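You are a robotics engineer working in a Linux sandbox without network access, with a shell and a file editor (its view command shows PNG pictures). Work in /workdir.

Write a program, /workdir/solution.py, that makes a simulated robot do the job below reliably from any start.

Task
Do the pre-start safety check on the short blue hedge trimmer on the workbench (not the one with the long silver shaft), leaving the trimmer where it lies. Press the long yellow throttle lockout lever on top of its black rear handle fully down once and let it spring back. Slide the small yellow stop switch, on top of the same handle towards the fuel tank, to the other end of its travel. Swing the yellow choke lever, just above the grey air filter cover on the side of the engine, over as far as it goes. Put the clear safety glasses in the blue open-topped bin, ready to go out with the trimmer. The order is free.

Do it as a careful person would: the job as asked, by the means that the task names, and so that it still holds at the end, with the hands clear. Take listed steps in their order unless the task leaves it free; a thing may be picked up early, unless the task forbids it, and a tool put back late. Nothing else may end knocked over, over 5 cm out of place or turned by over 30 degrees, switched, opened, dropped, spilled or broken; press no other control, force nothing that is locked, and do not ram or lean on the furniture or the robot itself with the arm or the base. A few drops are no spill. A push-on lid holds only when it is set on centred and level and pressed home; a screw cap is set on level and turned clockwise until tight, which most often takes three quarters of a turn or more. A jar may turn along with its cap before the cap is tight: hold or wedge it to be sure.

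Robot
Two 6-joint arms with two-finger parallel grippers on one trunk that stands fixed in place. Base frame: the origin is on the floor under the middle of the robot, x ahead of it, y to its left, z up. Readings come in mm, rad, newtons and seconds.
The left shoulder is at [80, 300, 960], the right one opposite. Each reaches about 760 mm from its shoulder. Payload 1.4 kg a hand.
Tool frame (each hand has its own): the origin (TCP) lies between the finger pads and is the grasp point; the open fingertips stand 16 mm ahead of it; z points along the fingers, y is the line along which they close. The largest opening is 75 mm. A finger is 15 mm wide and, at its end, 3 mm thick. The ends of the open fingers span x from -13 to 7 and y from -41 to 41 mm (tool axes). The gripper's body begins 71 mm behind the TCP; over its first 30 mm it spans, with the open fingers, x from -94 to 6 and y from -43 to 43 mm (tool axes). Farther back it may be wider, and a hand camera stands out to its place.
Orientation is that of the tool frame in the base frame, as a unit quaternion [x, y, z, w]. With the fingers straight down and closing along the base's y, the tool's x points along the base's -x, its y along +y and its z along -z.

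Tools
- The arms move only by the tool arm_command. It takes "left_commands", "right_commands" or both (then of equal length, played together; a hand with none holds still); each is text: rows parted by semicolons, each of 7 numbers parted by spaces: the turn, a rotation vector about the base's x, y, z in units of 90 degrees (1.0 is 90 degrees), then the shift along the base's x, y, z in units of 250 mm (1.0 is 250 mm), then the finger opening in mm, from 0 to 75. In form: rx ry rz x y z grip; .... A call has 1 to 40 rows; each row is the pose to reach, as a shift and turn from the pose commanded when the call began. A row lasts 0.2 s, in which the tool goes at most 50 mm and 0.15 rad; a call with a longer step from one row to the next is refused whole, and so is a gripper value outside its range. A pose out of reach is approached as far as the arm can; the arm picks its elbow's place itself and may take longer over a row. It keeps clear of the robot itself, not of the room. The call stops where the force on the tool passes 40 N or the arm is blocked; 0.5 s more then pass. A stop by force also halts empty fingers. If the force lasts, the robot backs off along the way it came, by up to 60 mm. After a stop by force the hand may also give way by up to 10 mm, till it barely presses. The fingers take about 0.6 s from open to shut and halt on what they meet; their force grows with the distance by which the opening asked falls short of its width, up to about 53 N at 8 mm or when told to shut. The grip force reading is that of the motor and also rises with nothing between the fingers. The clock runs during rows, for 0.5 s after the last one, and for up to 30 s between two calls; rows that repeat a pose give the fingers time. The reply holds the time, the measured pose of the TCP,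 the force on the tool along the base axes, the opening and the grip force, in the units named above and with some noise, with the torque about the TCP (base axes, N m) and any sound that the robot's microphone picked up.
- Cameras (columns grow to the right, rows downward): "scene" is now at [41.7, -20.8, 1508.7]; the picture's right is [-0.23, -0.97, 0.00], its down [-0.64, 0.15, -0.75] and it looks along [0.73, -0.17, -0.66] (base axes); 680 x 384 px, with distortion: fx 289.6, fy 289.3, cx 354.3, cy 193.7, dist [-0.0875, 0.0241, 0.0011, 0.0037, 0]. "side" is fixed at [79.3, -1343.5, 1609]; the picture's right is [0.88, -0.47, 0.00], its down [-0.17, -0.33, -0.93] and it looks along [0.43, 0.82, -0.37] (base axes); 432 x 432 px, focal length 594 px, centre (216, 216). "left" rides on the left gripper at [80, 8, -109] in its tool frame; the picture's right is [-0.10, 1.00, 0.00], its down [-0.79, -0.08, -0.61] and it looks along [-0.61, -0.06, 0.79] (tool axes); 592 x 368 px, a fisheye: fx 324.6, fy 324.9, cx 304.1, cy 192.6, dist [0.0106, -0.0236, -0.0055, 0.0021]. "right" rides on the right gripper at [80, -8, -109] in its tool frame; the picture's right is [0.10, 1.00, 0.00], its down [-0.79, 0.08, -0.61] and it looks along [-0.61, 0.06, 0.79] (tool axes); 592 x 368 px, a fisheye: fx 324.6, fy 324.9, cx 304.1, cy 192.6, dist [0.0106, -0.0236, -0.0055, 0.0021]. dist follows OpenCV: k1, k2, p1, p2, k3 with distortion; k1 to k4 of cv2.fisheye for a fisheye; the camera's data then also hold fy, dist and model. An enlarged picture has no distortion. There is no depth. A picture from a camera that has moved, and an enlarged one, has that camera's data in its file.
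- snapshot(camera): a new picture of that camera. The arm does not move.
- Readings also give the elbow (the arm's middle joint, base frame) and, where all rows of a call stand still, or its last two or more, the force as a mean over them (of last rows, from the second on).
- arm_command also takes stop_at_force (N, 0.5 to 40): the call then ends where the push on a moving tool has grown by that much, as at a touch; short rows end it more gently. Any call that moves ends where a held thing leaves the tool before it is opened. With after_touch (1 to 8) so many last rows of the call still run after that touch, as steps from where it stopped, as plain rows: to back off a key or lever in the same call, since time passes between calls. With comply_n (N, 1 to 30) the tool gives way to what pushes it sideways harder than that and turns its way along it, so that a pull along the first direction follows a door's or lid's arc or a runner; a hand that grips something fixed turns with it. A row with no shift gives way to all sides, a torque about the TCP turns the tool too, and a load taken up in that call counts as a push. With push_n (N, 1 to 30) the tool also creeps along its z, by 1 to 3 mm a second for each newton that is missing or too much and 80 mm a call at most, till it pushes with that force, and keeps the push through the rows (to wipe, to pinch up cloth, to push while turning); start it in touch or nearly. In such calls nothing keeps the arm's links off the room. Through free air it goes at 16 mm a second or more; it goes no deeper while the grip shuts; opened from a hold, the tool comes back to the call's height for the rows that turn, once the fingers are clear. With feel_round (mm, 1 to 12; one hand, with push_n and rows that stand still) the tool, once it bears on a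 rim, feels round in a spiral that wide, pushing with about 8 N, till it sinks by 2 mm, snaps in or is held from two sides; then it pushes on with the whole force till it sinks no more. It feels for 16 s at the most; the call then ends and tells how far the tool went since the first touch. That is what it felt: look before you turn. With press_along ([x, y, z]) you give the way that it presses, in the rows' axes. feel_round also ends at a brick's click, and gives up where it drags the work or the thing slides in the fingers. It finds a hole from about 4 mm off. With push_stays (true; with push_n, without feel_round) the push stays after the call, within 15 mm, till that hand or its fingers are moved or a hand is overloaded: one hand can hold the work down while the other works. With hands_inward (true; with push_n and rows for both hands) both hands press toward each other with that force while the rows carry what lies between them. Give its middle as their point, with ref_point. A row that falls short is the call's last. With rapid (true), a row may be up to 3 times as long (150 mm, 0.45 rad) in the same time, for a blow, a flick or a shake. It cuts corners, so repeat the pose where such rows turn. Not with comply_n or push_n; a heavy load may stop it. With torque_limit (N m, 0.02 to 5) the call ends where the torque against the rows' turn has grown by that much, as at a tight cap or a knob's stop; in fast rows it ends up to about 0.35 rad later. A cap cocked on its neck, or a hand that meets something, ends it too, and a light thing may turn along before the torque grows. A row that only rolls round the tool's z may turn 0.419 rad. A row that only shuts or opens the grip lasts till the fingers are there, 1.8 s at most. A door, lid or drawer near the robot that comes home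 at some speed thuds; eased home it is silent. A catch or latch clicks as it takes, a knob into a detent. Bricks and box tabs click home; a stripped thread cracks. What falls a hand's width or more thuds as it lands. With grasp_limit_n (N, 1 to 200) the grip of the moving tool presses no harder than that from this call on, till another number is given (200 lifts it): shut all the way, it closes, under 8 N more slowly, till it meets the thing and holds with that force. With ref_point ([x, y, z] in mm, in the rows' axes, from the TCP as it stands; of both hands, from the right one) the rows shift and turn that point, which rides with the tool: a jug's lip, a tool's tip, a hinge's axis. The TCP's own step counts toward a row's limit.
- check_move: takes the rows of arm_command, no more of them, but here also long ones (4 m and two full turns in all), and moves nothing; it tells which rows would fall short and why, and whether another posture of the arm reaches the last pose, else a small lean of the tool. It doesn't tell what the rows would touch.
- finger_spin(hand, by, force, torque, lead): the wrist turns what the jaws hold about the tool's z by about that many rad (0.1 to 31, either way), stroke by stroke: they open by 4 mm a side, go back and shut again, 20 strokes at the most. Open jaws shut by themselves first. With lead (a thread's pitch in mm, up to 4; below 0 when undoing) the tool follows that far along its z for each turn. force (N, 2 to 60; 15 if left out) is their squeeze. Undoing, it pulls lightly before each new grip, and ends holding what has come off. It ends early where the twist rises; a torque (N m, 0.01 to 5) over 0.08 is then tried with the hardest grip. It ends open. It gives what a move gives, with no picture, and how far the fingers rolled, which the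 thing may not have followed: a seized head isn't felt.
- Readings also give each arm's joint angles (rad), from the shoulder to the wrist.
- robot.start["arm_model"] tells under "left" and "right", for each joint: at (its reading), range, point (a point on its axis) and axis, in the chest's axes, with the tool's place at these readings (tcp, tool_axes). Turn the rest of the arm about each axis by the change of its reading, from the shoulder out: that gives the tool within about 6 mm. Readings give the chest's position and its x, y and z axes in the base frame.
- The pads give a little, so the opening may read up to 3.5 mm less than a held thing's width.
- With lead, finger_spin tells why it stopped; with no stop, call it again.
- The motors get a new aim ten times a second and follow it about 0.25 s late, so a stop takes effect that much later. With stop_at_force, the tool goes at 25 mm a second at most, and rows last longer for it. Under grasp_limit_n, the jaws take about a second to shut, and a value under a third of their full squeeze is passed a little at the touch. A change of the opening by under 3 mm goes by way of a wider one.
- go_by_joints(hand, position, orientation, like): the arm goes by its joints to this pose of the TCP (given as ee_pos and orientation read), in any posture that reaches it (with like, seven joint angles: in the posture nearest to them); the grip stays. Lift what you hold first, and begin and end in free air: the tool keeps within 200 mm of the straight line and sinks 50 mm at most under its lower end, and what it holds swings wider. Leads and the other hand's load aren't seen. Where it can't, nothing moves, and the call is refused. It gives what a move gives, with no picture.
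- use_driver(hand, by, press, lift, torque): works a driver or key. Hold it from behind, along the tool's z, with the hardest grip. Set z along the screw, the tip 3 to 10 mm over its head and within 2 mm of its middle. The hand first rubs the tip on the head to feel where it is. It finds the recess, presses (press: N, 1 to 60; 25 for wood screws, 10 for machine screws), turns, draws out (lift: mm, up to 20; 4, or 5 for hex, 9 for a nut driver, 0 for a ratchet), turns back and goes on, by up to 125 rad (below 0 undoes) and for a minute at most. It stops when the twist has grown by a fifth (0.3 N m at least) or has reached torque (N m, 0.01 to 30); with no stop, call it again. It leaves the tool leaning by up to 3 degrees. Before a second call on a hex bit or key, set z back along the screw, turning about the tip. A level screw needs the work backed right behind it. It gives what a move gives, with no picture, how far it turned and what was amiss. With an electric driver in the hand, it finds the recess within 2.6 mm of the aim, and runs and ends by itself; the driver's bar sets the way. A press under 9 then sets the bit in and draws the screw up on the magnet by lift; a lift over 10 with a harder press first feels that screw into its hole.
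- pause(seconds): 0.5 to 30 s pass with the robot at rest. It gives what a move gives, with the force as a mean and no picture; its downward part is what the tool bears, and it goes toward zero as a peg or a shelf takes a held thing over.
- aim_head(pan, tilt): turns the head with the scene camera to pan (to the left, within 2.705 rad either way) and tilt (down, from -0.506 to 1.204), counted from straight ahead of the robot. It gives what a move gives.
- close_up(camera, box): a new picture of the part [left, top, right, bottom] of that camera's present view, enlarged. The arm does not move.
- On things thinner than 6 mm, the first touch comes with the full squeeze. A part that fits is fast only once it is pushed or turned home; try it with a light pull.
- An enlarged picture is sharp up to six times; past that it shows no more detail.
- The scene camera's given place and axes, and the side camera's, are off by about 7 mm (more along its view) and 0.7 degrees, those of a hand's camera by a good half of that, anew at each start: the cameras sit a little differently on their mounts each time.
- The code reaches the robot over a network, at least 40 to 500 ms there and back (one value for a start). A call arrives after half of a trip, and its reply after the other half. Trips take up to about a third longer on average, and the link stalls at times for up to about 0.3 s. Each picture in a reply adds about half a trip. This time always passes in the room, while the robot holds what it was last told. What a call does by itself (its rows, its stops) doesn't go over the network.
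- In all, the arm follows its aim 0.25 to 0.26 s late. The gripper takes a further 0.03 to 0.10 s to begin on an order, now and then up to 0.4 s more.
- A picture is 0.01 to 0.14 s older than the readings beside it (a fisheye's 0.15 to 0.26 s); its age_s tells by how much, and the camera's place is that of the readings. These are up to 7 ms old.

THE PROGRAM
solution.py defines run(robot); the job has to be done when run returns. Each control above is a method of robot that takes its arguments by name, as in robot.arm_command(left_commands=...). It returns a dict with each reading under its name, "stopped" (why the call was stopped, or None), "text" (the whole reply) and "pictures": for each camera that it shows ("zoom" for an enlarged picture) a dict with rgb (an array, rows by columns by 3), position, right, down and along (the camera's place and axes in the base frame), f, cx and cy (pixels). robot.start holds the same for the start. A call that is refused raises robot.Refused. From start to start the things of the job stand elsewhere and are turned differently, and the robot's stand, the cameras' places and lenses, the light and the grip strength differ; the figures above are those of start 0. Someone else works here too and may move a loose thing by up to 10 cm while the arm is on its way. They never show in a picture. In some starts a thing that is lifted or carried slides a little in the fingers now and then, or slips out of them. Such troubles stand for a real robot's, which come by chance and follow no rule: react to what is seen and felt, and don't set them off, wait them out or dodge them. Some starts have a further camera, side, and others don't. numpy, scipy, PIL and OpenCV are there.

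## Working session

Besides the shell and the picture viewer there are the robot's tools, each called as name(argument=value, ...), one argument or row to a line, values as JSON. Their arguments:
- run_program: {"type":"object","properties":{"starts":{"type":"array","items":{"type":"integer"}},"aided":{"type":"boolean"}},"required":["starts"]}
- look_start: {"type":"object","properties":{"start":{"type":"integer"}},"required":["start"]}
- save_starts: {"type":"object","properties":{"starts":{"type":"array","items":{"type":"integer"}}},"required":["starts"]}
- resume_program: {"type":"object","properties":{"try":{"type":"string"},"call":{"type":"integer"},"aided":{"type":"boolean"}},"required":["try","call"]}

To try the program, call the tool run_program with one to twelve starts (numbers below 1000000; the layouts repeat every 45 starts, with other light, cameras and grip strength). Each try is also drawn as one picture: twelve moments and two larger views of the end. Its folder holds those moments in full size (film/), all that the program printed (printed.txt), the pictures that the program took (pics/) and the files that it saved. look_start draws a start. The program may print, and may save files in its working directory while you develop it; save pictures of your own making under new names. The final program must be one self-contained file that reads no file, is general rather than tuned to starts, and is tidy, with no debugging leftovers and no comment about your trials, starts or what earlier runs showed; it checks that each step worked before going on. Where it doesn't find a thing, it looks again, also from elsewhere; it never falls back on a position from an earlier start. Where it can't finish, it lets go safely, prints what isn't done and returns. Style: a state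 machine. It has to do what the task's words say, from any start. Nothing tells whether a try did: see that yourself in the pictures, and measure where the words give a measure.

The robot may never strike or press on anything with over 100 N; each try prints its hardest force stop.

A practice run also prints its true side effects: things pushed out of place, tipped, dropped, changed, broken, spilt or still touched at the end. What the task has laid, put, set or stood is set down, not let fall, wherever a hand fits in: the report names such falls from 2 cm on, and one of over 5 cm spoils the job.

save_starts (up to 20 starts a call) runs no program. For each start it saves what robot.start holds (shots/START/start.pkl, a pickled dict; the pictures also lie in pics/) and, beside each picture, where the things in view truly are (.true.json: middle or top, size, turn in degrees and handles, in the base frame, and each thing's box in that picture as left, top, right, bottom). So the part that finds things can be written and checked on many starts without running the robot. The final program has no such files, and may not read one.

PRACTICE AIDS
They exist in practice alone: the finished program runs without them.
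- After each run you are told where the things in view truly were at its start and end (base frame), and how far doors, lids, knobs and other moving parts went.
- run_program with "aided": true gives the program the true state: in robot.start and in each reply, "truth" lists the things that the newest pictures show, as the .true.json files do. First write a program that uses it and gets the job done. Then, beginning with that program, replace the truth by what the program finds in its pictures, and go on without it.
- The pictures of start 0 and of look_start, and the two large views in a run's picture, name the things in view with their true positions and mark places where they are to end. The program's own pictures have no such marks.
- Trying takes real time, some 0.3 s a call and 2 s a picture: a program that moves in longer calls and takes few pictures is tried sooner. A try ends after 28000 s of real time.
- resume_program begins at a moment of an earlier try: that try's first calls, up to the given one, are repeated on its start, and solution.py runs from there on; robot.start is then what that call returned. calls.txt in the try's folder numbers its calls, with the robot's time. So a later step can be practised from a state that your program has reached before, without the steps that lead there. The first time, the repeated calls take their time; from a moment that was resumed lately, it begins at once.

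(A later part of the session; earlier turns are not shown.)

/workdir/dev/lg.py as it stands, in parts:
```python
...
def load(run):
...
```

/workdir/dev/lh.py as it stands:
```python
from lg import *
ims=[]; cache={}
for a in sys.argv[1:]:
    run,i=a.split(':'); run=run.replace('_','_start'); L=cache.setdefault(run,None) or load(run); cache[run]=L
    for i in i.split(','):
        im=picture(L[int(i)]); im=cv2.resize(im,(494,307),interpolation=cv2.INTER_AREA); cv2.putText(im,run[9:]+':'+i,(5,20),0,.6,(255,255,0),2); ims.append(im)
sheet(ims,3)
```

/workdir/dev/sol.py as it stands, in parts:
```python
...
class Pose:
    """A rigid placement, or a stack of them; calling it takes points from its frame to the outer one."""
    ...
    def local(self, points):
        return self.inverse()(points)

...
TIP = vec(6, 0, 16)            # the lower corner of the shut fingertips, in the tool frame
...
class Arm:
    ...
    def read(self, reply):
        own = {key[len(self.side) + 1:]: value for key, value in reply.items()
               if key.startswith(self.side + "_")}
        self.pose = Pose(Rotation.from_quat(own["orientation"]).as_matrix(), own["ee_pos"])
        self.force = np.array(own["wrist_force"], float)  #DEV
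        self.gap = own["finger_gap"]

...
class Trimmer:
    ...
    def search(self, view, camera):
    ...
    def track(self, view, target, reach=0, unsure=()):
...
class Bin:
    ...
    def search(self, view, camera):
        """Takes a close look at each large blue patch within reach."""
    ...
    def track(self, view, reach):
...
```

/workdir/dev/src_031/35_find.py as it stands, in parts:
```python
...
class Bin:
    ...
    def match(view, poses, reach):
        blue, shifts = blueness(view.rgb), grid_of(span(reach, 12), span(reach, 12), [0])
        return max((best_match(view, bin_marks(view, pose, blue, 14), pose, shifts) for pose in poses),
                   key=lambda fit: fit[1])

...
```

run_program(
  starts=[317,320,322,325,327,331,332,333,334,335],
)

```text
start 317: the program ran to its end; ended at 182 s after 113 calls; force stops 0; side effects: none; picture: runs/058_start317/film.png
truly, at the start (base frame, mm): short hedge trimmer throttle lockout lever middle [690.0, 310.0, 1046.0], turned to -0.0 degrees (shut 0.0, open 9.0); short hedge trimmer stop switch middle [690.0, 251.0, 1065.0], slid to -0.0 (shut 0.0, open 11.0); short hedge trimmer choke lever middle [628.0, 39.0, 1065.0], turned to 0.0 degrees (shut 0.0, open 45.0); safety glasses middle [541.0, -123.0, 941.0], turned 93.0 degrees; parts bin middle [599.0, -405.0, 982.0], turned -40.0 degrees; safety glasses left temple middle [510.0, -130.0, 947.0], turned to -0.0 degrees (shut 0.0, open 88.0); safety glasses right temple middle [517.0, -120.0, 947.0], turned to -0.0 degrees (shut 0.0, open 88.0); short hedge trimmer throttle trigger middle [690.0, 272.0, 1012.0], turned to -0.0 degrees (shut 0.0, open 22.0); short hedge trimmer primer bulb middle [632.0, 98.0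, 995.0], slid to -0.0 (shut 0.0, open 6.0); short hedge trimmer filter cover knob middle [586.0, 45.0, 1023.0], turned to 0.0 degrees (shut 0.0, open 90.0); short hedge trimmer air filter cover middle [601.0, 45.0, 1024.0], turned to 0.0 degrees (shut 0.0, open 100.0); short hedge trimmer fuel cap middle [690.0, 170.0, 1062.0], turned -90.0 degrees; short hedge trimmer starter handle middle [645.0, 135.0, 1123.0], slid to -0.0 (shut 0.0, open 450.0); short hedge trimmer spark plug boot middle [655.0, -30.0, 1036.0], turned to -0.0 degrees (shut 0.0, open 38.0); short hedge trimmer middle [692.0, 126.0, 1024.0], turned -90.0 degrees
truly, at the end (base frame, mm): short hedge trimmer throttle lockout lever middle [690.0, 310.0, 1046.0], turned to -0.0 degrees (shut 0.0, open 9.0); short hedge trimmer stop switch middle [690.0, 240.0, 1067.0], slid to 11.0 (shut 0.0, open 11.0); short hedge trimmer choke lever middle [620.0, 46.0, 1065.0], turned to 45.0 degrees (shut 0.0, open 45.0); safety glasses middle [593.0, -406.0, 945.0], turned 62.0 degrees; parts bin middle [599.0, -405.0, 982.0], turned -40.0 degrees
truly, parts that move: short hedge trimmer throttle lockout lever turns from 0 (shut) to 9 (open) degrees: -0 at the start, -0 to 9 on the way, -0 at the end; short hedge trimmer stop switch slides from 0 (shut) to 11 (open) mm: -0 at the start, -0 to 11 on the way, 11 at the end; short hedge trimmer choke lever turns from 0 (shut) to 45 (open) degrees: 0 at the start, 0 to 45 on the way, 45 at the end; safety glasses left temple turns from 0 (shut) to 88 (open) degrees: -0 at the start, -0 to 1.9 on the way, 1.9 at the end; safety glasses right temple turns from 0 (shut) to 88 (open) degrees: -0 at the start, -0 to 0.2 on the way, 0.1 at the end; short hedge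 trimmer throttle trigger turns from 0 (shut) to 22 (open) degrees: -0 at the start, -0 to -0 on the way, -0 at the end; short hedge trimmer primer bulb slides from 0 (shut) to 6 (open) mm: -0 at the start, -0 to -0 on the way, -0 at the end; short hedge trimmer filter cover knob turns from 0 (shut) to 90 (open) degrees: 0 at the start, 0 to 0 on the way, 0 at the end
The whole job is done.

start 320: the program ran to its end; ended at 169 s after 114 calls; force stops 0; side effects: none; picture: runs/058_start320/film.png
truly, at the start (base frame, mm): short hedge trimmer throttle lockout lever middle [590.0, 172.0, 1046.0], turned to -0.0 degrees (shut 0.0, open 9.0); short hedge trimmer stop switch middle [590.0, 113.0, 1065.0], slid to -0.0 (shut 0.0, open 11.0); short hedge trimmer choke lever middle [528.0, -99.0, 1065.0], turned to 0.0 degrees (shut 0.0, open 45.0); safety glasses middle [410.0, -226.0, 941.0], turned -67.0 degrees; parts bin middle [545.0, -572.0, 982.0], turned -12.0 degrees; safety glasses right temple middle [433.0, -221.0, 947.0], turned to -0.0 degrees (shut 0.0, open 88.0); safety glasses left temple middle [436.0, -210.0, 947.0], turned to -0.0 degrees (shut 0.0, open 88.0); short hedge trimmer throttle trigger middle [590.0, 134.0, 1012.0], turned to -0.0 degrees (shut 0.0, open 22.0); short hedge trimmer spark plug boot middle [555.0, -168.0, 1036.0], turned to -0.0 degrees (shut 0.0, open 38.0); short hedge trimmer filter cover knob middle [486.0, -93.0, 1023.0], turned to 0.0 degrees (shut 0.0, open 90.0); short hedge trimmer air filter cover middle [501.0, -93.0, 1024.0], turned to 0.0 degrees (shut 0.0, open 100.0); short hedge trimmer primer bulb middle [532.0, -40.0, 995.0], slid to -0.0 (shut 0.0, open 6.0); short hedge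 trimmer fuel cap middle [590.0, 32.0, 1062.0], turned -90.0 degrees; short hedge trimmer middle [592.0, -12.0, 1024.0], turned -90.0 degrees
truly, at the end (base frame, mm): short hedge trimmer throttle lockout lever middle [590.0, 172.0, 1046.0], turned to -0.0 degrees (shut 0.0, open 9.0); short hedge trimmer stop switch middle [590.0, 102.0, 1067.0], slid to 11.0 (shut 0.0, open 11.0); short hedge trimmer choke lever middle [520.0, -92.0, 1065.0], turned to 45.0 degrees (shut 0.0, open 45.0); safety glasses middle [541.0, -594.0, 945.0], turned -144.0 degrees; parts bin middle [545.0, -572.0, 982.0], turned -12.0 degrees
truly, parts that move: short hedge trimmer throttle lockout lever turns from 0 (shut) to 9 (open) degrees: -0 at the start, -0 to 8.9 on the way, -0 at the end; short hedge trimmer stop switch slides from 0 (shut) to 11 (open) mm: -0 at the start, -0 to 11 on the way, 11 at the end; short hedge trimmer choke lever turns from 0 (shut) to 45 (open) degrees: 0 at the start, 0 to 45 on the way, 45 at the end; safety glasses right temple turns from 0 (shut) to 88 (open) degrees: -0 at the start, -0 to 0.1 on the way, 0.1 at the end; safety glasses left temple turns from 0 (shut) to 88 (open) degrees: -0 at the start, -0 to 0.1 on the way, -0 at the end; short hedge trimmer throttle trigger turns from 0 (shut) to 22 (open) degrees: -0 at the start, -0 to -0 on the way, -0 at the end; short hedge trimmer spark plug boot turns from 0 (shut) to 38 (open) degrees: -0 at the start, -0 to -0 on the way, -0 at the end; short hedge trimmer filter cover knob turns from 0 (shut) to 90 (open) degrees: 0 at the start, 0 to 0 on the way, 0 at the end
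The whole job is done.

start 322: the program ran to its end; ended at 192 s after 121 calls; force stops 0; side effects: none; picture: runs/058_start322/film.png
truly, at the start (base frame, mm): short hedge trimmer throttle lockout lever middle [740.0, 209.0, 1046.0], turned to -0.0 degrees (shut 0.0, open 9.0); short hedge trimmer stop switch middle [740.0, 150.0, 1065.0], slid to -0.0 (shut 0.0, open 11.0); short hedge trimmer choke lever middle [678.0, -62.0, 1065.0], turned to 0.0 degrees (shut 0.0, open 45.0); safety glasses middle [588.0, -116.0, 941.0], turned 86.0 degrees; parts bin middle [626.0, -400.0, 982.0], turned -49.0 degrees; safety glasses left temple middle [557.0, -118.0, 947.0], turned to -0.0 degrees (shut 0.0, open 88.0); safety glasses right temple middle [564.0, -110.0, 947.0], turned to -0.0 degrees (shut 0.0, open 88.0); short hedge trimmer filter cover knob middle [636.0, -56.0, 1023.0], turned to 0.0 degrees (shut 0.0, open 90.0); short hedge trimmer air filter cover middle [651.0, -56.0, 1024.0], turned to 0.0 degrees (shut 0.0, open 100.0); short hedge trimmer spark plug boot middle [705.0, -131.0, 1036.0], turned to -0.0 degrees (shut 0.0, open 38.0); short hedge trimmer throttle trigger middle [740.0, 171.0, 1012.0], turned to -0.0 degrees (shut 0.0, open 22.0); short hedge trimmer primer bulb middle [682.0, -3.0, 995.0], slid to -0.0 (shut 0.0, open 6.0)
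truly, at the end (base frame, mm): short hedge trimmer throttle lockout lever middle [740.0, 209.0, 1046.0], turned to -0.0 degrees (shut 0.0, open 9.0); short hedge trimmer stop switch middle [740.0, 139.0, 1067.0], slid to 11.0 (shut 0.0, open 11.0); short hedge trimmer choke lever middle [670.0, -55.0, 1065.0], turned to 45.0 degrees (shut 0.0, open 45.0); safety glasses middle [644.0, -391.0, 945.0], turned 58.0 degrees; parts bin middle [626.0, -400.0, 982.0], turned -49.0 degrees
truly, parts that move: short hedge trimmer throttle lockout lever turns from 0 (shut) to 9 (open) degrees: -0 at the start, -0 to 8.9 on the way, -0 at the end; short hedge trimmer stop switch slides from 0 (shut) to 11 (open) mm: -0 at the start, -0 to 11 on the way, 11 at the end; short hedge trimmer choke lever turns from 0 (shut) to 45 (open) degrees: 0 at the start, 0 to 45 on the way, 45 at the end; safety glasses left temple turns from 0 (shut) to 88 (open) degrees: -0 at the start, -0 to 1.9 on the way, 0.1 at the end; safety glasses right temple turns from 0 (shut) to 88 (open) degrees: -0 at the start, -0 to 0.5 on the way, 0.5 at the end; short hedge trimmer filter cover knob turns from 0 (shut) to 90 (open) degrees: 0 at the start, 0 to 0 on the way, 0 at the end; short hedge trimmer air filter cover turns from 0 (shut) to 100 (open) degrees: 0 at the start, 0 to 0 on the way, 0 at the end; short hedge trimmer spark plug boot turns from 0 (shut) to 38 (open) degrees: -0 at the start, -0 to -0 on the way, -0 at the end
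The whole job is done.

start 325: the program ran to its end; ended at 173 s after 127 calls; force stops 0; side effects: none; picture: runs/058_start325/film.png
truly, at the start (base frame, mm): short hedge trimmer throttle lockout lever middle [690.0, 285.0, 1046.0], turned to -0.0 degrees (shut 0.0, open 9.0); short hedge trimmer stop switch middle [690.0, 226.0, 1065.0], slid to -0.0 (shut 0.0, open 11.0); short hedge trimmer choke lever middle [628.0, 14.0, 1065.0], turned to 0.0 degrees (shut 0.0, open 45.0); safety glasses middle [567.0, -247.0, 941.0], turned -171.0 degrees; parts bin middle [699.0, -420.0, 982.0], turned -110.0 degrees; safety glasses right temple middle [567.0, -271.0, 947.0], turned to -0.0 degrees (shut 0.0, open 88.0); safety glasses left temple middle [576.0, -277.0, 947.0], turned to -0.0 degrees (shut 0.0, open 88.0); short hedge trimmer throttle trigger middle [690.0, 247.0, 1012.0], turned to -0.0 degrees (shut 0.0, open 22.0); short hedge trimmer primer bulb middle [632.0, 73.0, 995.0], slid to -0.0 (shut 0.0, open 6.0); short hedge trimmer filter cover knob middle [586.0, 20.0, 1023.0], turned to 0.0 degrees (shut 0.0, open 90.0); short hedge trimmer air filter cover middle [601.0, 20.0, 1024.0], turned to 0.0 degrees (shut 0.0, open 100.0); short hedge trimmer fuel cap middle [690.0, 145.0, 1062.0], turned -90.0 degrees; short hedge trimmer spark plug boot middle [655.0, -55.0, 1036.0], turned to -0.0 degrees (shut 0.0, open 38.0); short hedge trimmer starter handle middle [645.0, 110.0, 1123.0], slid to -0.0 (shut 0.0, open 450.0); short hedge trimmer middle [692.0, 101.0, 1024.0], turned -90.0 degrees
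truly, at the end (base frame, mm): short hedge trimmer throttle lockout lever middle [690.0, 285.0, 1046.0], turned to -0.0 degrees (shut 0.0, open 9.0); short hedge trimmer stop switch middle [690.0, 215.0, 1067.0], slid to 11.0 (shut 0.0, open 11.0); short hedge trimmer choke lever middle [620.0, 21.0, 1065.0], turned to 45.0 degrees (shut 0.0, open 45.0); safety glasses middle [679.0, -409.0, 945.0], turned 169.0 degrees; parts bin middle [699.0, -420.0, 982.0], turned -110.0 degrees
truly, parts that move: short hedge trimmer throttle lockout lever turns from 0 (shut) to 9 (open) degrees: -0 at the start, -0 to 9 on the way, -0 at the end; short hedge trimmer stop switch slides from 0 (shut) to 11 (open) mm: -0 at the start, -0 to 11 on the way, 11 at the end; short hedge trimmer choke lever turns from 0 (shut) to 45 (open) degrees: 0 at the start, 0 to 45 on the way, 45 at the end; safety glasses right temple turns from 0 (shut) to 88 (open) degrees: -0 at the start, -0 to 0.2 on the way, -0 at the end; safety glasses left temple turns from 0 (shut) to 88 (open) degrees: -0 at the start, -0 to -0 on the way, -0 at the end; short hedge trimmer throttle trigger turns from 0 (shut) to 22 (open) degrees: -0 at the start, -0 to -0 on the way, -0 at the end; short hedge trimmer primer bulb slides from 0 (shut) to 6 (open) mm: -0 at the start, -0 to -0 on the way, -0 at the end; short hedge trimmer filter cover knob turns from 0 (shut) to 90 (open) degrees: 0 at the start, 0 to 0 on the way, 0 at the end
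The whole job is done.

start 327: the program ran to its end; ended at 317 s after 174 calls; force stops 0; side effects: none; picture: runs/058_start327/film.png
truly, at the start (base frame, mm): short hedge trimmer throttle lockout lever middle [640.0, 139.0, 1046.0], turned to -0.0 degrees (shut 0.0, open 9.0); short hedge trimmer stop switch middle [640.0, 80.0, 1065.0], slid to -0.0 (shut 0.0, open 11.0); short hedge trimmer choke lever middle [578.0, -132.0, 1065.0], turned to 0.0 degrees (shut 0.0, open 45.0); safety glasses middle [502.0, -357.0, 941.0], turned 174.0 degrees; parts bin middle [548.0, -526.0, 982.0], turned 180.0 degrees; safety glasses right temple middle [495.0, -380.0, 947.0], turned to -0.0 degrees (shut 0.0, open 88.0); safety glasses left temple middle [503.0, -388.0, 947.0], turned to -0.0 degrees (shut 0.0, open 88.0); short hedge trimmer filter cover knob middle [536.0, -126.0, 1023.0], turned to 0.0 degrees (shut 0.0, open 90.0); short hedge trimmer air filter cover middle [551.0, -126.0, 1024.0], turned to 0.0 degrees (shut 0.0, open 100.0); short hedge trimmer spark plug boot middle [605.0, -201.0, 1036.0], turned to -0.0 degrees (shut 0.0, open 38.0); short hedge trimmer primer bulb middle [582.0, -73.0, 995.0], slid to -0.0 (shut 0.0, open 6.0); short hedge trimmer throttle trigger middle [640.0, 101.0, 1012.0], turned to -0.0 degrees (shut 0.0, open 22.0); short hedge trimmer middle [642.0, -45.0, 1024.0], turned -90.0 degrees
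truly, at the end (base frame, mm): short hedge trimmer throttle lockout lever middle [640.0, 139.0, 1046.0], turned to -0.0 degrees (shut 0.0, open 9.0); short hedge trimmer stop switch middle [640.0, 69.0, 1067.0], slid to 11.0 (shut 0.0, open 11.0); short hedge trimmer choke lever middle [570.0, -125.0, 1065.0], turned to 45.0 degrees (shut 0.0, open 45.0); safety glasses middle [547.0, -493.0, 945.0], turned 104.0 degrees; parts bin middle [548.0, -526.0, 982.0], turned 180.0 degrees; safety glasses left temple middle [518.0, -505.0, 951.0], turned to 0.0 degrees (shut 0.0, open 88.0); safety glasses right temple middle [522.0, -494.0, 951.0], turned to 0.3 degrees (shut 0.0, open 88.0)
truly, parts that move: short hedge trimmer throttle lockout lever turns from 0 (shut) to 9 (open) degrees: -0 at the start, -0 to 9 on the way, -0 at the end; short hedge trimmer stop switch slides from 0 (shut) to 11 (open) mm: -0 at the start, -0 to 11 on the way, 11 at the end; short hedge trimmer choke lever turns from 0 (shut) to 45 (open) degrees: 0 at the start, 0 to 45 on the way, 45 at the end; safety glasses right temple turns from 0 (shut) to 88 (open) degrees: -0 at the start, -0 to 1 on the way, 0.3 at the end; safety glasses left temple turns from 0 (shut) to 88 (open) degrees: -0 at the start, -0 to 1.3 on the way, 0 at the end; short hedge trimmer filter cover knob turns from 0 (shut) to 90 (open) degrees: 0 at the start, 0 to 0 on the way, 0 at the end; short hedge trimmer air filter cover turns from 0 (shut) to 100 (open) degrees: 0 at the start, 0 to 0.5 on the way, 0.5 at the end; short hedge trimmer spark plug boot turns from 0 (shut) to 38 (open) degrees: -0 at the start, -0 to -0 on the way, -0 at the end
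Trouble: the trimmer could not be recognised from the hand.
Trouble: the trimmer could not be recognised from the hand.
Trouble: the trimmer could not be recognised from the hand.
Trouble: the trimmer could not be recognised from the hand.
Trouble: the trimmer could not be recognised from the hand.
Trouble: the trimmer could not be recognised from the hand.
Trouble: the trimmer could not be recognised from the hand.
The whole job is done.

start 331: the program ran to its end; ended at 210 s after 123 calls; force stops 0; side effects: none; picture: runs/058_start331/film.png
truly, at the start (base frame, mm): short hedge trimmer throttle lockout lever middle [540.0, 234.0, 1046.0], turned to -0.0 degrees (shut 0.0, open 9.0); short hedge trimmer stop switch middle [540.0, 175.0, 1065.0], slid to -0.0 (shut 0.0, open 11.0); short hedge trimmer choke lever middle [478.0, -37.0, 1065.0], turned to 0.0 degrees (shut 0.0, open 45.0); safety glasses middle [411.0, -216.0, 941.0], turned -90.0 degrees; parts bin middle [533.0, -445.0, 982.0], turned -116.0 degrees; short hedge trimmer throttle trigger middle [540.0, 196.0, 1012.0], turned to -0.0 degrees (shut 0.0, open 22.0); short hedge trimmer fuel cap middle [540.0, 94.0, 1062.0], turned -90.0 degrees; short hedge trimmer starter handle middle [495.0, 59.0, 1123.0], slid to -0.0 (shut 0.0, open 450.0); safety glasses right temple middle [435.0, -220.0, 947.0], turned to -0.0 degrees (shut 0.0, open 88.0); short hedge trimmer primer bulb middle [482.0, 22.0, 995.0], slid to -0.0 (shut 0.0, open 6.0); safety glasses left temple middle [442.0, -211.0, 947.0], turned to -0.0 degrees (shut 0.0, open 88.0); short hedge trimmer filter cover knob middle [436.0, -31.0, 1023.0], turned to 0.0 degrees (shut 0.0, open 90.0); short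 hedge trimmer air filter cover middle [451.0, -31.0, 1024.0], turned to 0.0 degrees (shut 0.0, open 100.0); short hedge trimmer middle [542.0, 50.0, 1024.0], turned -90.0 degrees; short hedge trimmer spark plug boot middle [505.0, -106.0, 1036.0], turned to -0.0 degrees (shut 0.0, open 38.0)
truly, at the end (base frame, mm): short hedge trimmer throttle lockout lever middle [540.0, 234.0, 1046.0], turned to -0.0 degrees (shut 0.0, open 9.0); short hedge trimmer stop switch middle [540.0, 164.0, 1067.0], slid to 11.0 (shut 0.0, open 11.0); short hedge trimmer choke lever middle [470.0, -30.0, 1065.0], turned to 45.0 degrees (shut 0.0, open 45.0); safety glasses middle [511.0, -427.0, 945.0], turned -41.0 degrees; parts bin middle [533.0, -445.0, 982.0], turned -116.0 degrees
truly, parts that move: short hedge trimmer throttle lockout lever turns from 0 (shut) to 9 (open) degrees: -0 at the start, -0 to 9 on the way, -0 at the end; short hedge trimmer stop switch slides from 0 (shut) to 11 (open) mm: -0 at the start, -0 to 11 on the way, 11 at the end; short hedge trimmer choke lever turns from 0 (shut) to 45 (open) degrees: 0 at the start, 0 to 45 on the way, 45 at the end; short hedge trimmer throttle trigger turns from 0 (shut) to 22 (open) degrees: -0 at the start, -0 to -0 on the way, -0 at the end; short hedge trimmer starter handle slides from 0 (shut) to 450 (open) mm: -0 at the start, -0 to -0 on the way, -0 at the end; safety glasses right temple turns from 0 (shut) to 88 (open) degrees: -0 at the start, -0 to 0.2 on the way, -0 at the end; short hedge trimmer primer bulb slides from 0 (shut) to 6 (open) mm: -0 at the start, -0 to -0 on the way, -0 at the end; safety glasses left temple turns from 0 (shut) to 88 (open) degrees: -0 at the start, -0 to 0.1 on the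 way, -0 at the end
The whole job is done.

start 332: the program ran to its end; ended at 176 s after 108 calls; force stops 0; side effects: none; picture: runs/058_start332/film.png
truly, at the start (base frame, mm): short hedge trimmer throttle lockout lever middle [590.0, 246.0, 1046.0], turned to -0.0 degrees (shut 0.0, open 9.0); short hedge trimmer stop switch middle [590.0, 187.0, 1065.0], slid to -0.0 (shut 0.0, open 11.0); short hedge trimmer choke lever middle [528.0, -25.0, 1065.0], turned to 0.0 degrees (shut 0.0, open 45.0); safety glasses middle [431.0, -154.0, 941.0], turned 89.0 degrees; parts bin middle [542.0, -413.0, 982.0], turned -99.0 degrees; safety glasses left temple middle [400.0, -158.0, 947.0], turned to -0.0 degrees (shut 0.0, open 88.0); safety glasses right temple middle [407.0, -149.0, 947.0], turned to -0.0 degrees (shut 0.0, open 88.0); short hedge trimmer throttle trigger middle [590.0, 208.0, 1012.0], turned to -0.0 degrees (shut 0.0, open 22.0); short hedge trimmer filter cover knob middle [486.0, -19.0, 1023.0], turned to 0.0 degrees (shut 0.0, open 90.0); short hedge trimmer spark plug boot middle [555.0, -94.0, 1036.0], turned to -0.0 degrees (shut 0.0, open 38.0); short hedge trimmer air filter cover middle [501.0, -19.0, 1024.0], turned to 0.0 degrees (shut 0.0, open 100.0); short hedge trimmer primer bulb middle [532.0, 34.0, 995.0], slid to -0.0 (shut 0.0, open 6.0); short hedge trimmer fuel cap middle [590.0, 106.0, 1062.0], turned -90.0 degrees; short hedge trimmer middle [592.0, 62.0, 1024.0], turned -90.0 degrees; short hedge trimmer starter handle middle [545.0, 71.0, 1123.0], slid to -0.0 (shut 0.0, open 450.0)
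truly, at the end (base frame, mm): short hedge trimmer throttle lockout lever middle [588.0, 246.0, 1046.0], turned to -0.0 degrees (shut 0.0, open 9.0); short hedge trimmer stop switch middle [589.0, 175.0, 1067.0], slid to 11.0 (shut 0.0, open 11.0); short hedge trimmer choke lever middle [521.0, -19.0, 1065.0], turned to 45.0 degrees (shut 0.0, open 45.0); safety glasses middle [550.0, -433.0, 945.0], turned 6.0 degrees; parts bin middle [542.0, -413.0, 982.0], turned -99.0 degrees
truly, parts that move: short hedge trimmer throttle lockout lever turns from 0 (shut) to 9 (open) degrees: -0 at the start, -0 to 9 on the way, -0 at the end; short hedge trimmer stop switch slides from 0 (shut) to 11 (open) mm: -0 at the start, -0 to 11 on the way, 11 at the end; short hedge trimmer choke lever turns from 0 (shut) to 45 (open) degrees: 0 at the start, 0 to 45 on the way, 45 at the end; safety glasses left temple turns from 0 (shut) to 88 (open) degrees: -0 at the start, -0 to 0.2 on the way, -0 at the end; safety glasses right temple turns from 0 (shut) to 88 (open) degrees: -0 at the start, -0 to 0.2 on the way, -0 at the end; short hedge trimmer throttle trigger turns from 0 (shut) to 22 (open) degrees: -0 at the start, -0 to -0 on the way, -0 at the end; short hedge trimmer filter cover knob turns from 0 (shut) to 90 (open) degrees: 0 at the start, 0 to 0 on the way, 0 at the end; short hedge trimmer spark plug boot turns from 0 (shut) to 38 (open) degrees: -0 at the start, -0 to -0 on the way, -0 at the end
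The whole job is done.

start 333: the program ran to its end; ended at 303 s after 173 calls; force stops 0; side effects: none; picture: runs/058_start333/film.png
truly, at the start (base frame, mm): short hedge trimmer throttle lockout lever middle [627.0, 520.0, 1046.0], turned to -0.0 degrees (shut 0.0, open 9.0); short hedge trimmer stop switch middle [627.0, 461.0, 1065.0], slid to -0.0 (shut 0.0, open 11.0); short hedge trimmer choke lever middle [565.0, 249.0, 1065.0], turned to 0.0 degrees (shut 0.0, open 45.0); safety glasses middle [498.0, 70.0, 941.0], turned -90.0 degrees; parts bin middle [638.0, -194.0, 982.0], turned -146.0 degrees; short hedge trimmer filter cover knob middle [523.0, 255.0, 1023.0], turned to 0.0 degrees (shut 0.0, open 90.0); short hedge trimmer air filter cover middle [538.0, 255.0, 1024.0], turned to 0.0 degrees (shut 0.0, open 100.0); safety glasses left temple middle [529.0, 75.0, 947.0], turned to -0.0 degrees (shut 0.0, open 88.0); safety glasses right temple middle [522.0, 66.0, 947.0], turned to -0.0 degrees (shut 0.0, open 88.0); short hedge trimmer spark plug boot middle [592.0, 180.0, 1036.0], turned to -0.0 degrees (shut 0.0, open 38.0); short hedge trimmer middle [629.0, 336.0, 1024.0], turned -90.0 degrees; short hedge trimmer starter handle middle [582.0, 345.0, 1123.0], slid to -0.0 (shut 0.0, open 450.0); short hedge trimmer fuel cap middle [627.0, 380.0, 1062.0], turned -90.0 degrees; short hedge trimmer throttle trigger middle [627.0, 482.0, 1012.0], turned to -0.0 degrees (shut 0.0, open 22.0)
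truly, at the end (base frame, mm): short hedge trimmer throttle lockout lever middle [627.0, 520.0, 1046.0], turned to -0.0 degrees (shut 0.0, open 9.0); short hedge trimmer stop switch middle [627.0, 450.0, 1067.0], slid to 11.0 (shut 0.0, open 11.0); short hedge trimmer choke lever middle [557.0, 256.0, 1065.0], turned to 45.0 degrees (shut 0.0, open 45.0); safety glasses middle [633.0, -190.0, 945.0], turned -36.0 degrees; parts bin middle [638.0, -194.0, 982.0], turned -146.0 degrees
truly, parts that move: short hedge trimmer throttle lockout lever turns from 0 (shut) to 9 (open) degrees: -0 at the start, -0 to 9 on the way, -0 at the end; short hedge trimmer stop switch slides from 0 (shut) to 11 (open) mm: -0 at the start, -0 to 11 on the way, 11 at the end; short hedge trimmer choke lever turns from 0 (shut) to 45 (open) degrees: 0 at the start, 0 to 45 on the way, 45 at the end; short hedge trimmer filter cover knob turns from 0 (shut) to 90 (open) degrees: 0 at the start, 0 to 0 on the way, 0 at the end; short hedge trimmer air filter cover turns from 0 (shut) to 100 (open) degrees: 0 at the start, 0 to 0.5 on the way, 0.5 at the end; safety glasses left temple turns from 0 (shut) to 88 (open) degrees: -0 at the start, -0 to 0.5 on the way, -0 at the end; safety glasses right temple turns from 0 (shut) to 88 (open) degrees: -0 at the start, -0 to 0.3 on the way, -0 at the end; short hedge trimmer spark plug boot turns from 0 (shut) to 38 (open) degrees: -0 at the start, -0 to -0 on the way, -0 at the end
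Trouble: the bin could not be recognised from the hand.
The whole job is done.

start 334: the program ran to its end; ended at 169 s after 111 calls; force stops 0; side effects: none; picture: runs/058_start334/film.png
truly, at the start (base frame, mm): short hedge trimmer throttle lockout lever middle [540.0, 270.0, 1046.0], turned to -0.0 degrees (shut 0.0, open 9.0); short hedge trimmer stop switch middle [540.0, 211.0, 1065.0], slid to -0.0 (shut 0.0, open 11.0); short hedge trimmer choke lever middle [478.0, -1.0, 1065.0], turned to 0.0 degrees (shut 0.0, open 45.0); safety glasses middle [384.0, -192.0, 941.0], turned 83.0 degrees; parts bin middle [554.0, -453.0, 982.0], turned 168.0 degrees; short hedge trimmer throttle trigger middle [540.0, 232.0, 1012.0], turned to -0.0 degrees (shut 0.0, open 22.0); short hedge trimmer fuel cap middle [540.0, 130.0, 1062.0], turned -90.0 degrees; short hedge trimmer starter handle middle [495.0, 95.0, 1123.0], slid to -0.0 (shut 0.0, open 450.0); short hedge trimmer primer bulb middle [482.0, 58.0, 995.0], slid to -0.0 (shut 0.0, open 6.0); safety glasses left temple middle [353.0, -193.0, 947.0], turned to -0.0 degrees (shut 0.0, open 88.0); short hedge trimmer filter cover knob middle [436.0, 5.0, 1023.0], turned to 0.0 degrees (shut 0.0, open 90.0); safety glasses right temple middle [361.0, -185.0, 947.0], turned to -0.0 degrees (shut 0.0, open 88.0); short hedge trimmer air filter cover middle [451.0, 5.0, 1024.0], turned to 0.0 degrees (shut 0.0, open 100.0); short hedge trimmer middle [542.0, 86.0, 1024.0], turned -90.0 degrees; short hedge trimmer spark plug boot middle [505.0, -70.0, 1036.0], turned to -0.0 degrees (shut 0.0, open 38.0)
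truly, at the end (base frame, mm): short hedge trimmer throttle lockout lever middle [540.0, 270.0, 1046.0], turned to -0.0 degrees (shut 0.0, open 9.0); short hedge trimmer stop switch middle [540.0, 200.0, 1067.0], slid to 11.0 (shut 0.0, open 11.0); short hedge trimmer choke lever middle [470.0, 6.0, 1065.0], turned to 45.0 degrees (shut 0.0, open 45.0); safety glasses middle [595.0, -450.0, 945.0], turned 66.0 degrees; parts bin middle [554.0, -453.0, 982.0], turned 168.0 degrees
truly, parts that move: short hedge trimmer throttle lockout lever turns from 0 (shut) to 9 (open) degrees: -0 at the start, -0 to 9 on the way, -0 at the end; short hedge trimmer stop switch slides from 0 (shut) to 11 (open) mm: -0 at the start, -0 to 11 on the way, 11 at the end; short hedge trimmer choke lever turns from 0 (shut) to 45 (open) degrees: 0 at the start, 0 to 45 on the way, 45 at the end; short hedge trimmer throttle trigger turns from 0 (shut) to 22 (open) degrees: -0 at the start, -0 to -0 on the way, -0 at the end; short hedge trimmer starter handle slides from 0 (shut) to 450 (open) mm: -0 at the start, -0 to -0 on the way, -0 at the end; short hedge trimmer primer bulb slides from 0 (shut) to 6 (open) mm: -0 at the start, -0 to -0 on the way, -0 at the end; safety glasses left temple turns from 0 (shut) to 88 (open) degrees: -0 at the start, -0 to 3.7 on the way, -0 at the end; short hedge trimmer filter cover knob turns from 0 (shut) to 90 (open) degrees: 0 at the start, 0 to 0 on the way, 0 at the end
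The whole job is done.

start 335: the program ran to its end; ended at 171 s after 105 calls; force stops 0; side effects: none; picture: runs/058_start335/film.png
truly, at the start (base frame, mm): short hedge trimmer throttle lockout lever middle [590.0, 177.0, 1046.0], turned to -0.0 degrees (shut 0.0, open 9.0); short hedge trimmer stop switch middle [590.0, 118.0, 1065.0], slid to -0.0 (shut 0.0, open 11.0); short hedge trimmer choke lever middle [528.0, -94.0, 1065.0], turned to 0.0 degrees (shut 0.0, open 45.0); safety glasses middle [418.0, -156.0, 941.0], turned -69.0 degrees; parts bin middle [545.0, -547.0, 982.0], turned 158.0 degrees; safety glasses right temple middle [442.0, -152.0, 947.0], turned to -0.0 degrees (shut 0.0, open 88.0); safety glasses left temple middle [445.0, -142.0, 947.0], turned to -0.0 degrees (shut 0.0, open 88.0); short hedge trimmer filter cover knob middle [486.0, -88.0, 1023.0], turned to 0.0 degrees (shut 0.0, open 90.0); short hedge trimmer air filter cover middle [501.0, -88.0, 1024.0], turned to 0.0 degrees (shut 0.0, open 100.0); short hedge trimmer spark plug boot middle [555.0, -163.0, 1036.0], turned to -0.0 degrees (shut 0.0, open 38.0); short hedge trimmer throttle trigger middle [590.0, 139.0, 1012.0], turned to -0.0 degrees (shut 0.0, open 22.0); short hedge trimmer primer bulb middle [532.0, -35.0, 995.0], slid to -0.0 (shut 0.0, open 6.0); short hedge trimmer middle [592.0, -7.0, 1024.0], turned -90.0 degrees; short hedge trimmer fuel cap middle [590.0, 37.0, 1062.0], turned -90.0 degrees
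truly, at the end (base frame, mm): short hedge trimmer throttle lockout lever middle [590.0, 177.0, 1046.0], turned to -0.0 degrees (shut 0.0, open 9.0); short hedge trimmer stop switch middle [590.0, 107.0, 1067.0], slid to 11.0 (shut 0.0, open 11.0); short hedge trimmer choke lever middle [520.0, -87.0, 1065.0], turned to 45.0 degrees (shut 0.0, open 45.0); safety glasses middle [571.0, -509.0, 945.0], turned 105.0 degrees; parts bin middle [545.0, -547.0, 982.0], turned 158.0 degrees; safety glasses left temple middle [542.0, -521.0, 951.0], turned to -0.0 degrees (shut 0.0, open 88.0); safety glasses right temple middle [546.0, -511.0, 951.0], turned to 0.1 degrees (shut 0.0, open 88.0)
truly, parts that move: short hedge trimmer throttle lockout lever turns from 0 (shut) to 9 (open) degrees: -0 at the start, -0 to 9 on the way, -0 at the end; short hedge trimmer stop switch slides from 0 (shut) to 11 (open) mm: -0 at the start, -0 to 11 on the way, 11 at the end; short hedge trimmer choke lever turns from 0 (shut) to 45 (open) degrees: 0 at the start, 0 to 45 on the way, 45 at the end; safety glasses right temple turns from 0 (shut) to 88 (open) degrees: -0 at the start, -0 to 0.2 on the way, 0.1 at the end; safety glasses left temple turns from 0 (shut) to 88 (open) degrees: -0 at the start, -0 to 0.3 on the way, -0 at the end; short hedge trimmer filter cover knob turns from 0 (shut) to 90 (open) degrees: 0 at the start, 0 to 0 on the way, 0 at the end; short hedge trimmer air filter cover turns from 0 (shut) to 100 (open) degrees: 0 at the start, 0 to 0.5 on the way, 0.5 at the end; short hedge trimmer spark plug boot turns from 0 (shut) to 38 (open) degrees: -0 at the start, -0 to -0 on the way, -0 at the end
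The whole job is done.
```

```bash
cd /workdir/runs; grep -B2 'TROUBLE' 058_start327/notes.txt | grep -v 'bring\|^--\|TROUBLE\|travel' | cut -c1-100; grep 'TASK\|^lever\|^switch\|^choke' 058_start327/notes.txt | tr '\n' '|'; echo; grep -B9 'TROUBLE' 058_start333/notes.txt | grep -v travel | cut -c1-110
```

```text
 L24 t 13/14 LOST j=7/3 tip=[-65 154 109] gap=62
 L27 t 16/43 LOST j=32/4 tip=[-40 146 114] gap=62
 L30 t 18/43 LOST j=24/4 tip=[-43 152 118] gap=62
 L33 t 10/18 LOST j=21/1 tip=[-52 166 108] gap=62
 L36 t 10/16 LOST j=22/1 tip=[-49 163 107] gap=62
 L39 t 18/38 LOST j=36/4 tip=[-32 144 118] gap=62
 L42 t 12/28 LOST j=32/2 tip=[-37 142 116] gap=62
TASK glasses 1|TASK lever 1|lever right 0 13|TASK lever 2|lever left 0 12|TASK lever 3|lever left 0 12|TASK lever 4|lever left 0 12|TASK lever 5|lever left 0 12|TASK lever 6|lever left 0 12|TASK lever 7|lever left 0 12|TASK lever 8|lever left 0 12|TASK switch 1|switch left 0 13|TASK choke 1|choke right 0 12|
way out [  0. -54.   0.] -13.0 27.0 21.0 31.0
  load 3.6 []
 L10 g held 0.61/0.61 j=8/2 tip=[ -8 -19  26] gap=4
 L11 b 0.88/0.43 LOST j=53/12 tip=[  91 -109  205] gap=4
 L12 b 0.83/0.47 LOST j=73/11 tip=[150  31 219] gap=4
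 L13 b 0.79/0.49 LOST j=89/11 tip=[  73 -127  200] gap=4
TROUBLE the bin could not be recognised from the hand
```

```bash
cd /workdir/dev; grep ' L2[2-7] \| L4[3-6] ' /workdir/runs/058_start327/notes.txt | cut -c1-90; python3 lh.py 058_327:23,24,26,27,44,45 058_333:11,12,13
```

```text
 L22 b 0.92/0.80 j=23/7 tip=[ 45 -58 326] gap=75
 L23 t 86/93 j=11/6 tip=[-144   18  176] gap=66
 L24 t 13/14 LOST j=7/3 tip=[-65 154 109] gap=62
 L25 t 117/124 [617   4 931] 1
 L26 t 84/95 j=19/8 tip=[-163  176  170] gap=62
 L27 t 16/43 LOST j=32/4 tip=[-40 146 114] gap=62
 L43 t 120/126 [616   4 929] 1
 L44 t 94/104 j=20/8 tip=[-169  175  173] gap=62
 L45 t 34/58 j=24/5 tip=[-43 150 117] gap=62
 L46 t 36/52 j=2/0 tip=[-29 146 112] gap=62
(921, 1482, 3)
```

View /workdir/dev/v.png

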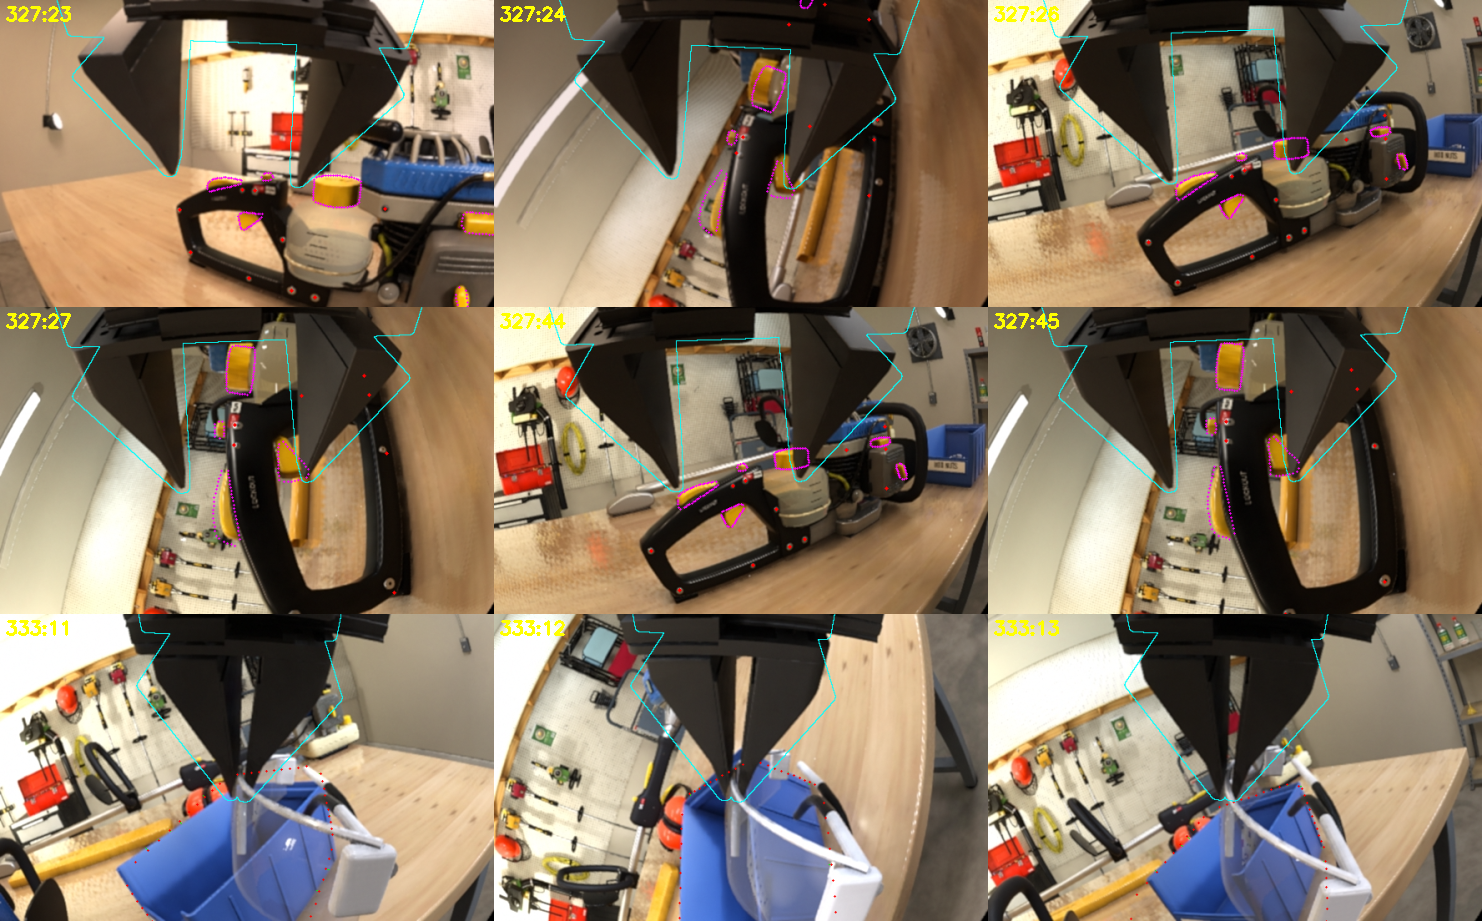

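```bash
cd /workdir/dev; cat > tt.py <<'E'
from lg import *
import sol,time
sol.log=lambda *a,**k: RES.append(a[3]); RES=[]
L=load('058_start327')
for i in (24,27,30,33,36,39,42,45):
    d=L[i]; out=[]
    for reach in (15,30,45):
        t=Trimmer(); t.pose=Pose(*d['prior']); t.states=d['states']; t0=time.time()
        ok=t.track(d['v'],d['target'],reach); out.append(f"{RES[-1]} {ok:d} {t.pose.local(d['T'](TIP)).round()} {time.time()-t0:.1f}s")
    print(i,*out,sep=' | ')
E
python3 tt.py; grep -h -A1 'travel' /workdir/runs/05[678]*/notes.txt | grep ' t [0-9]*/[0-9]* .*j=' | grep -v 'tip=.\?-[12][0-9][0-9] .* \(1[6-9][0-9]\|2[0-9][0-9]\)\] gap=\(62\|42\|66\)' | awk '{print $NF}' >/dev/null; python3 - <<'E'
import glob,re,collections,numpy as np
J=collections.defaultdict(list)
for f in glob.glob('/workdir/runs/0[45]*/notes.txt'):
    N=open(f).read().split('\n'); task=None
    for i,l in enumerate(N):
        m=re.match(r'(lever|switch|choke) [lr]',l)
        if m:
            for k in range(i+1,min(i+12,len(N))):
                if N[k].startswith('   bring') or N[k].startswith('TROUBLE'): break
                last=N[k] if ' t ' in N[k] and 'j=' in N[k] else None
                if last: keep=last
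            J[m[1]].append(int(re.search(r'j=(\d+)',keep)[1]))
for k,v in J.items(): print(k,len(v),np.percentile(v,[50,80,90,97,100]))
E
```

```text
24 | 13/14 0 [-66. 147. 112.] 0.2s | 24/39 1 [-55. 144. 115.] 0.3s | 24/39 1 [-55. 144. 115.] 0.4s
27 | 16/43 0 [-70. 153. 108.] 0.2s | 44/61 1 [-48. 148. 116.] 0.3s | 44/61 1 [-48. 148. 116.] 0.4s
30 | 18/43 0 [-67. 151. 114.] 0.2s | 48/57 1 [-45. 148. 123.] 0.3s | 48/57 1 [-45. 148. 123.] 0.4s
33 | 10/18 0 [-67. 153. 115.] 0.2s | 44/52 1 [-46. 150. 124.] 0.3s | 44/52 1 [-46. 150. 124.] 0.4s
36 | 10/16 0 [-65. 151. 114.] 0.2s | 46/56 1 [-45. 148. 124.] 0.3s | 46/56 1 [-45. 148. 124.] 0.4s
39 | 18/38 0 [-66. 153. 112.] 0.2s | 44/60 1 [-44. 150. 120.] 0.3s | 44/60 1 [-44. 150. 120.] 0.4s
42 | 12/28 0 [-68. 149. 111.] 0.2s | 48/62 1 [-45. 145. 120.] 0.3s | 48/62 1 [-45. 145. 120.] 0.3s
45 | 34/58 1 [-43. 150. 117.] 0.2s | 45/60 1 [-44. 149. 119.] 0.2s | 45/60 1 [-44. 149. 119.] 0.3s
lever 70 [ 5.   12.2  21.1  31.44 36.  ]
switch 63 [ 5.    8.    9.   14.84 21.  ]
choke 63 [ 2.    7.    8.   12.28 15.  ]
```

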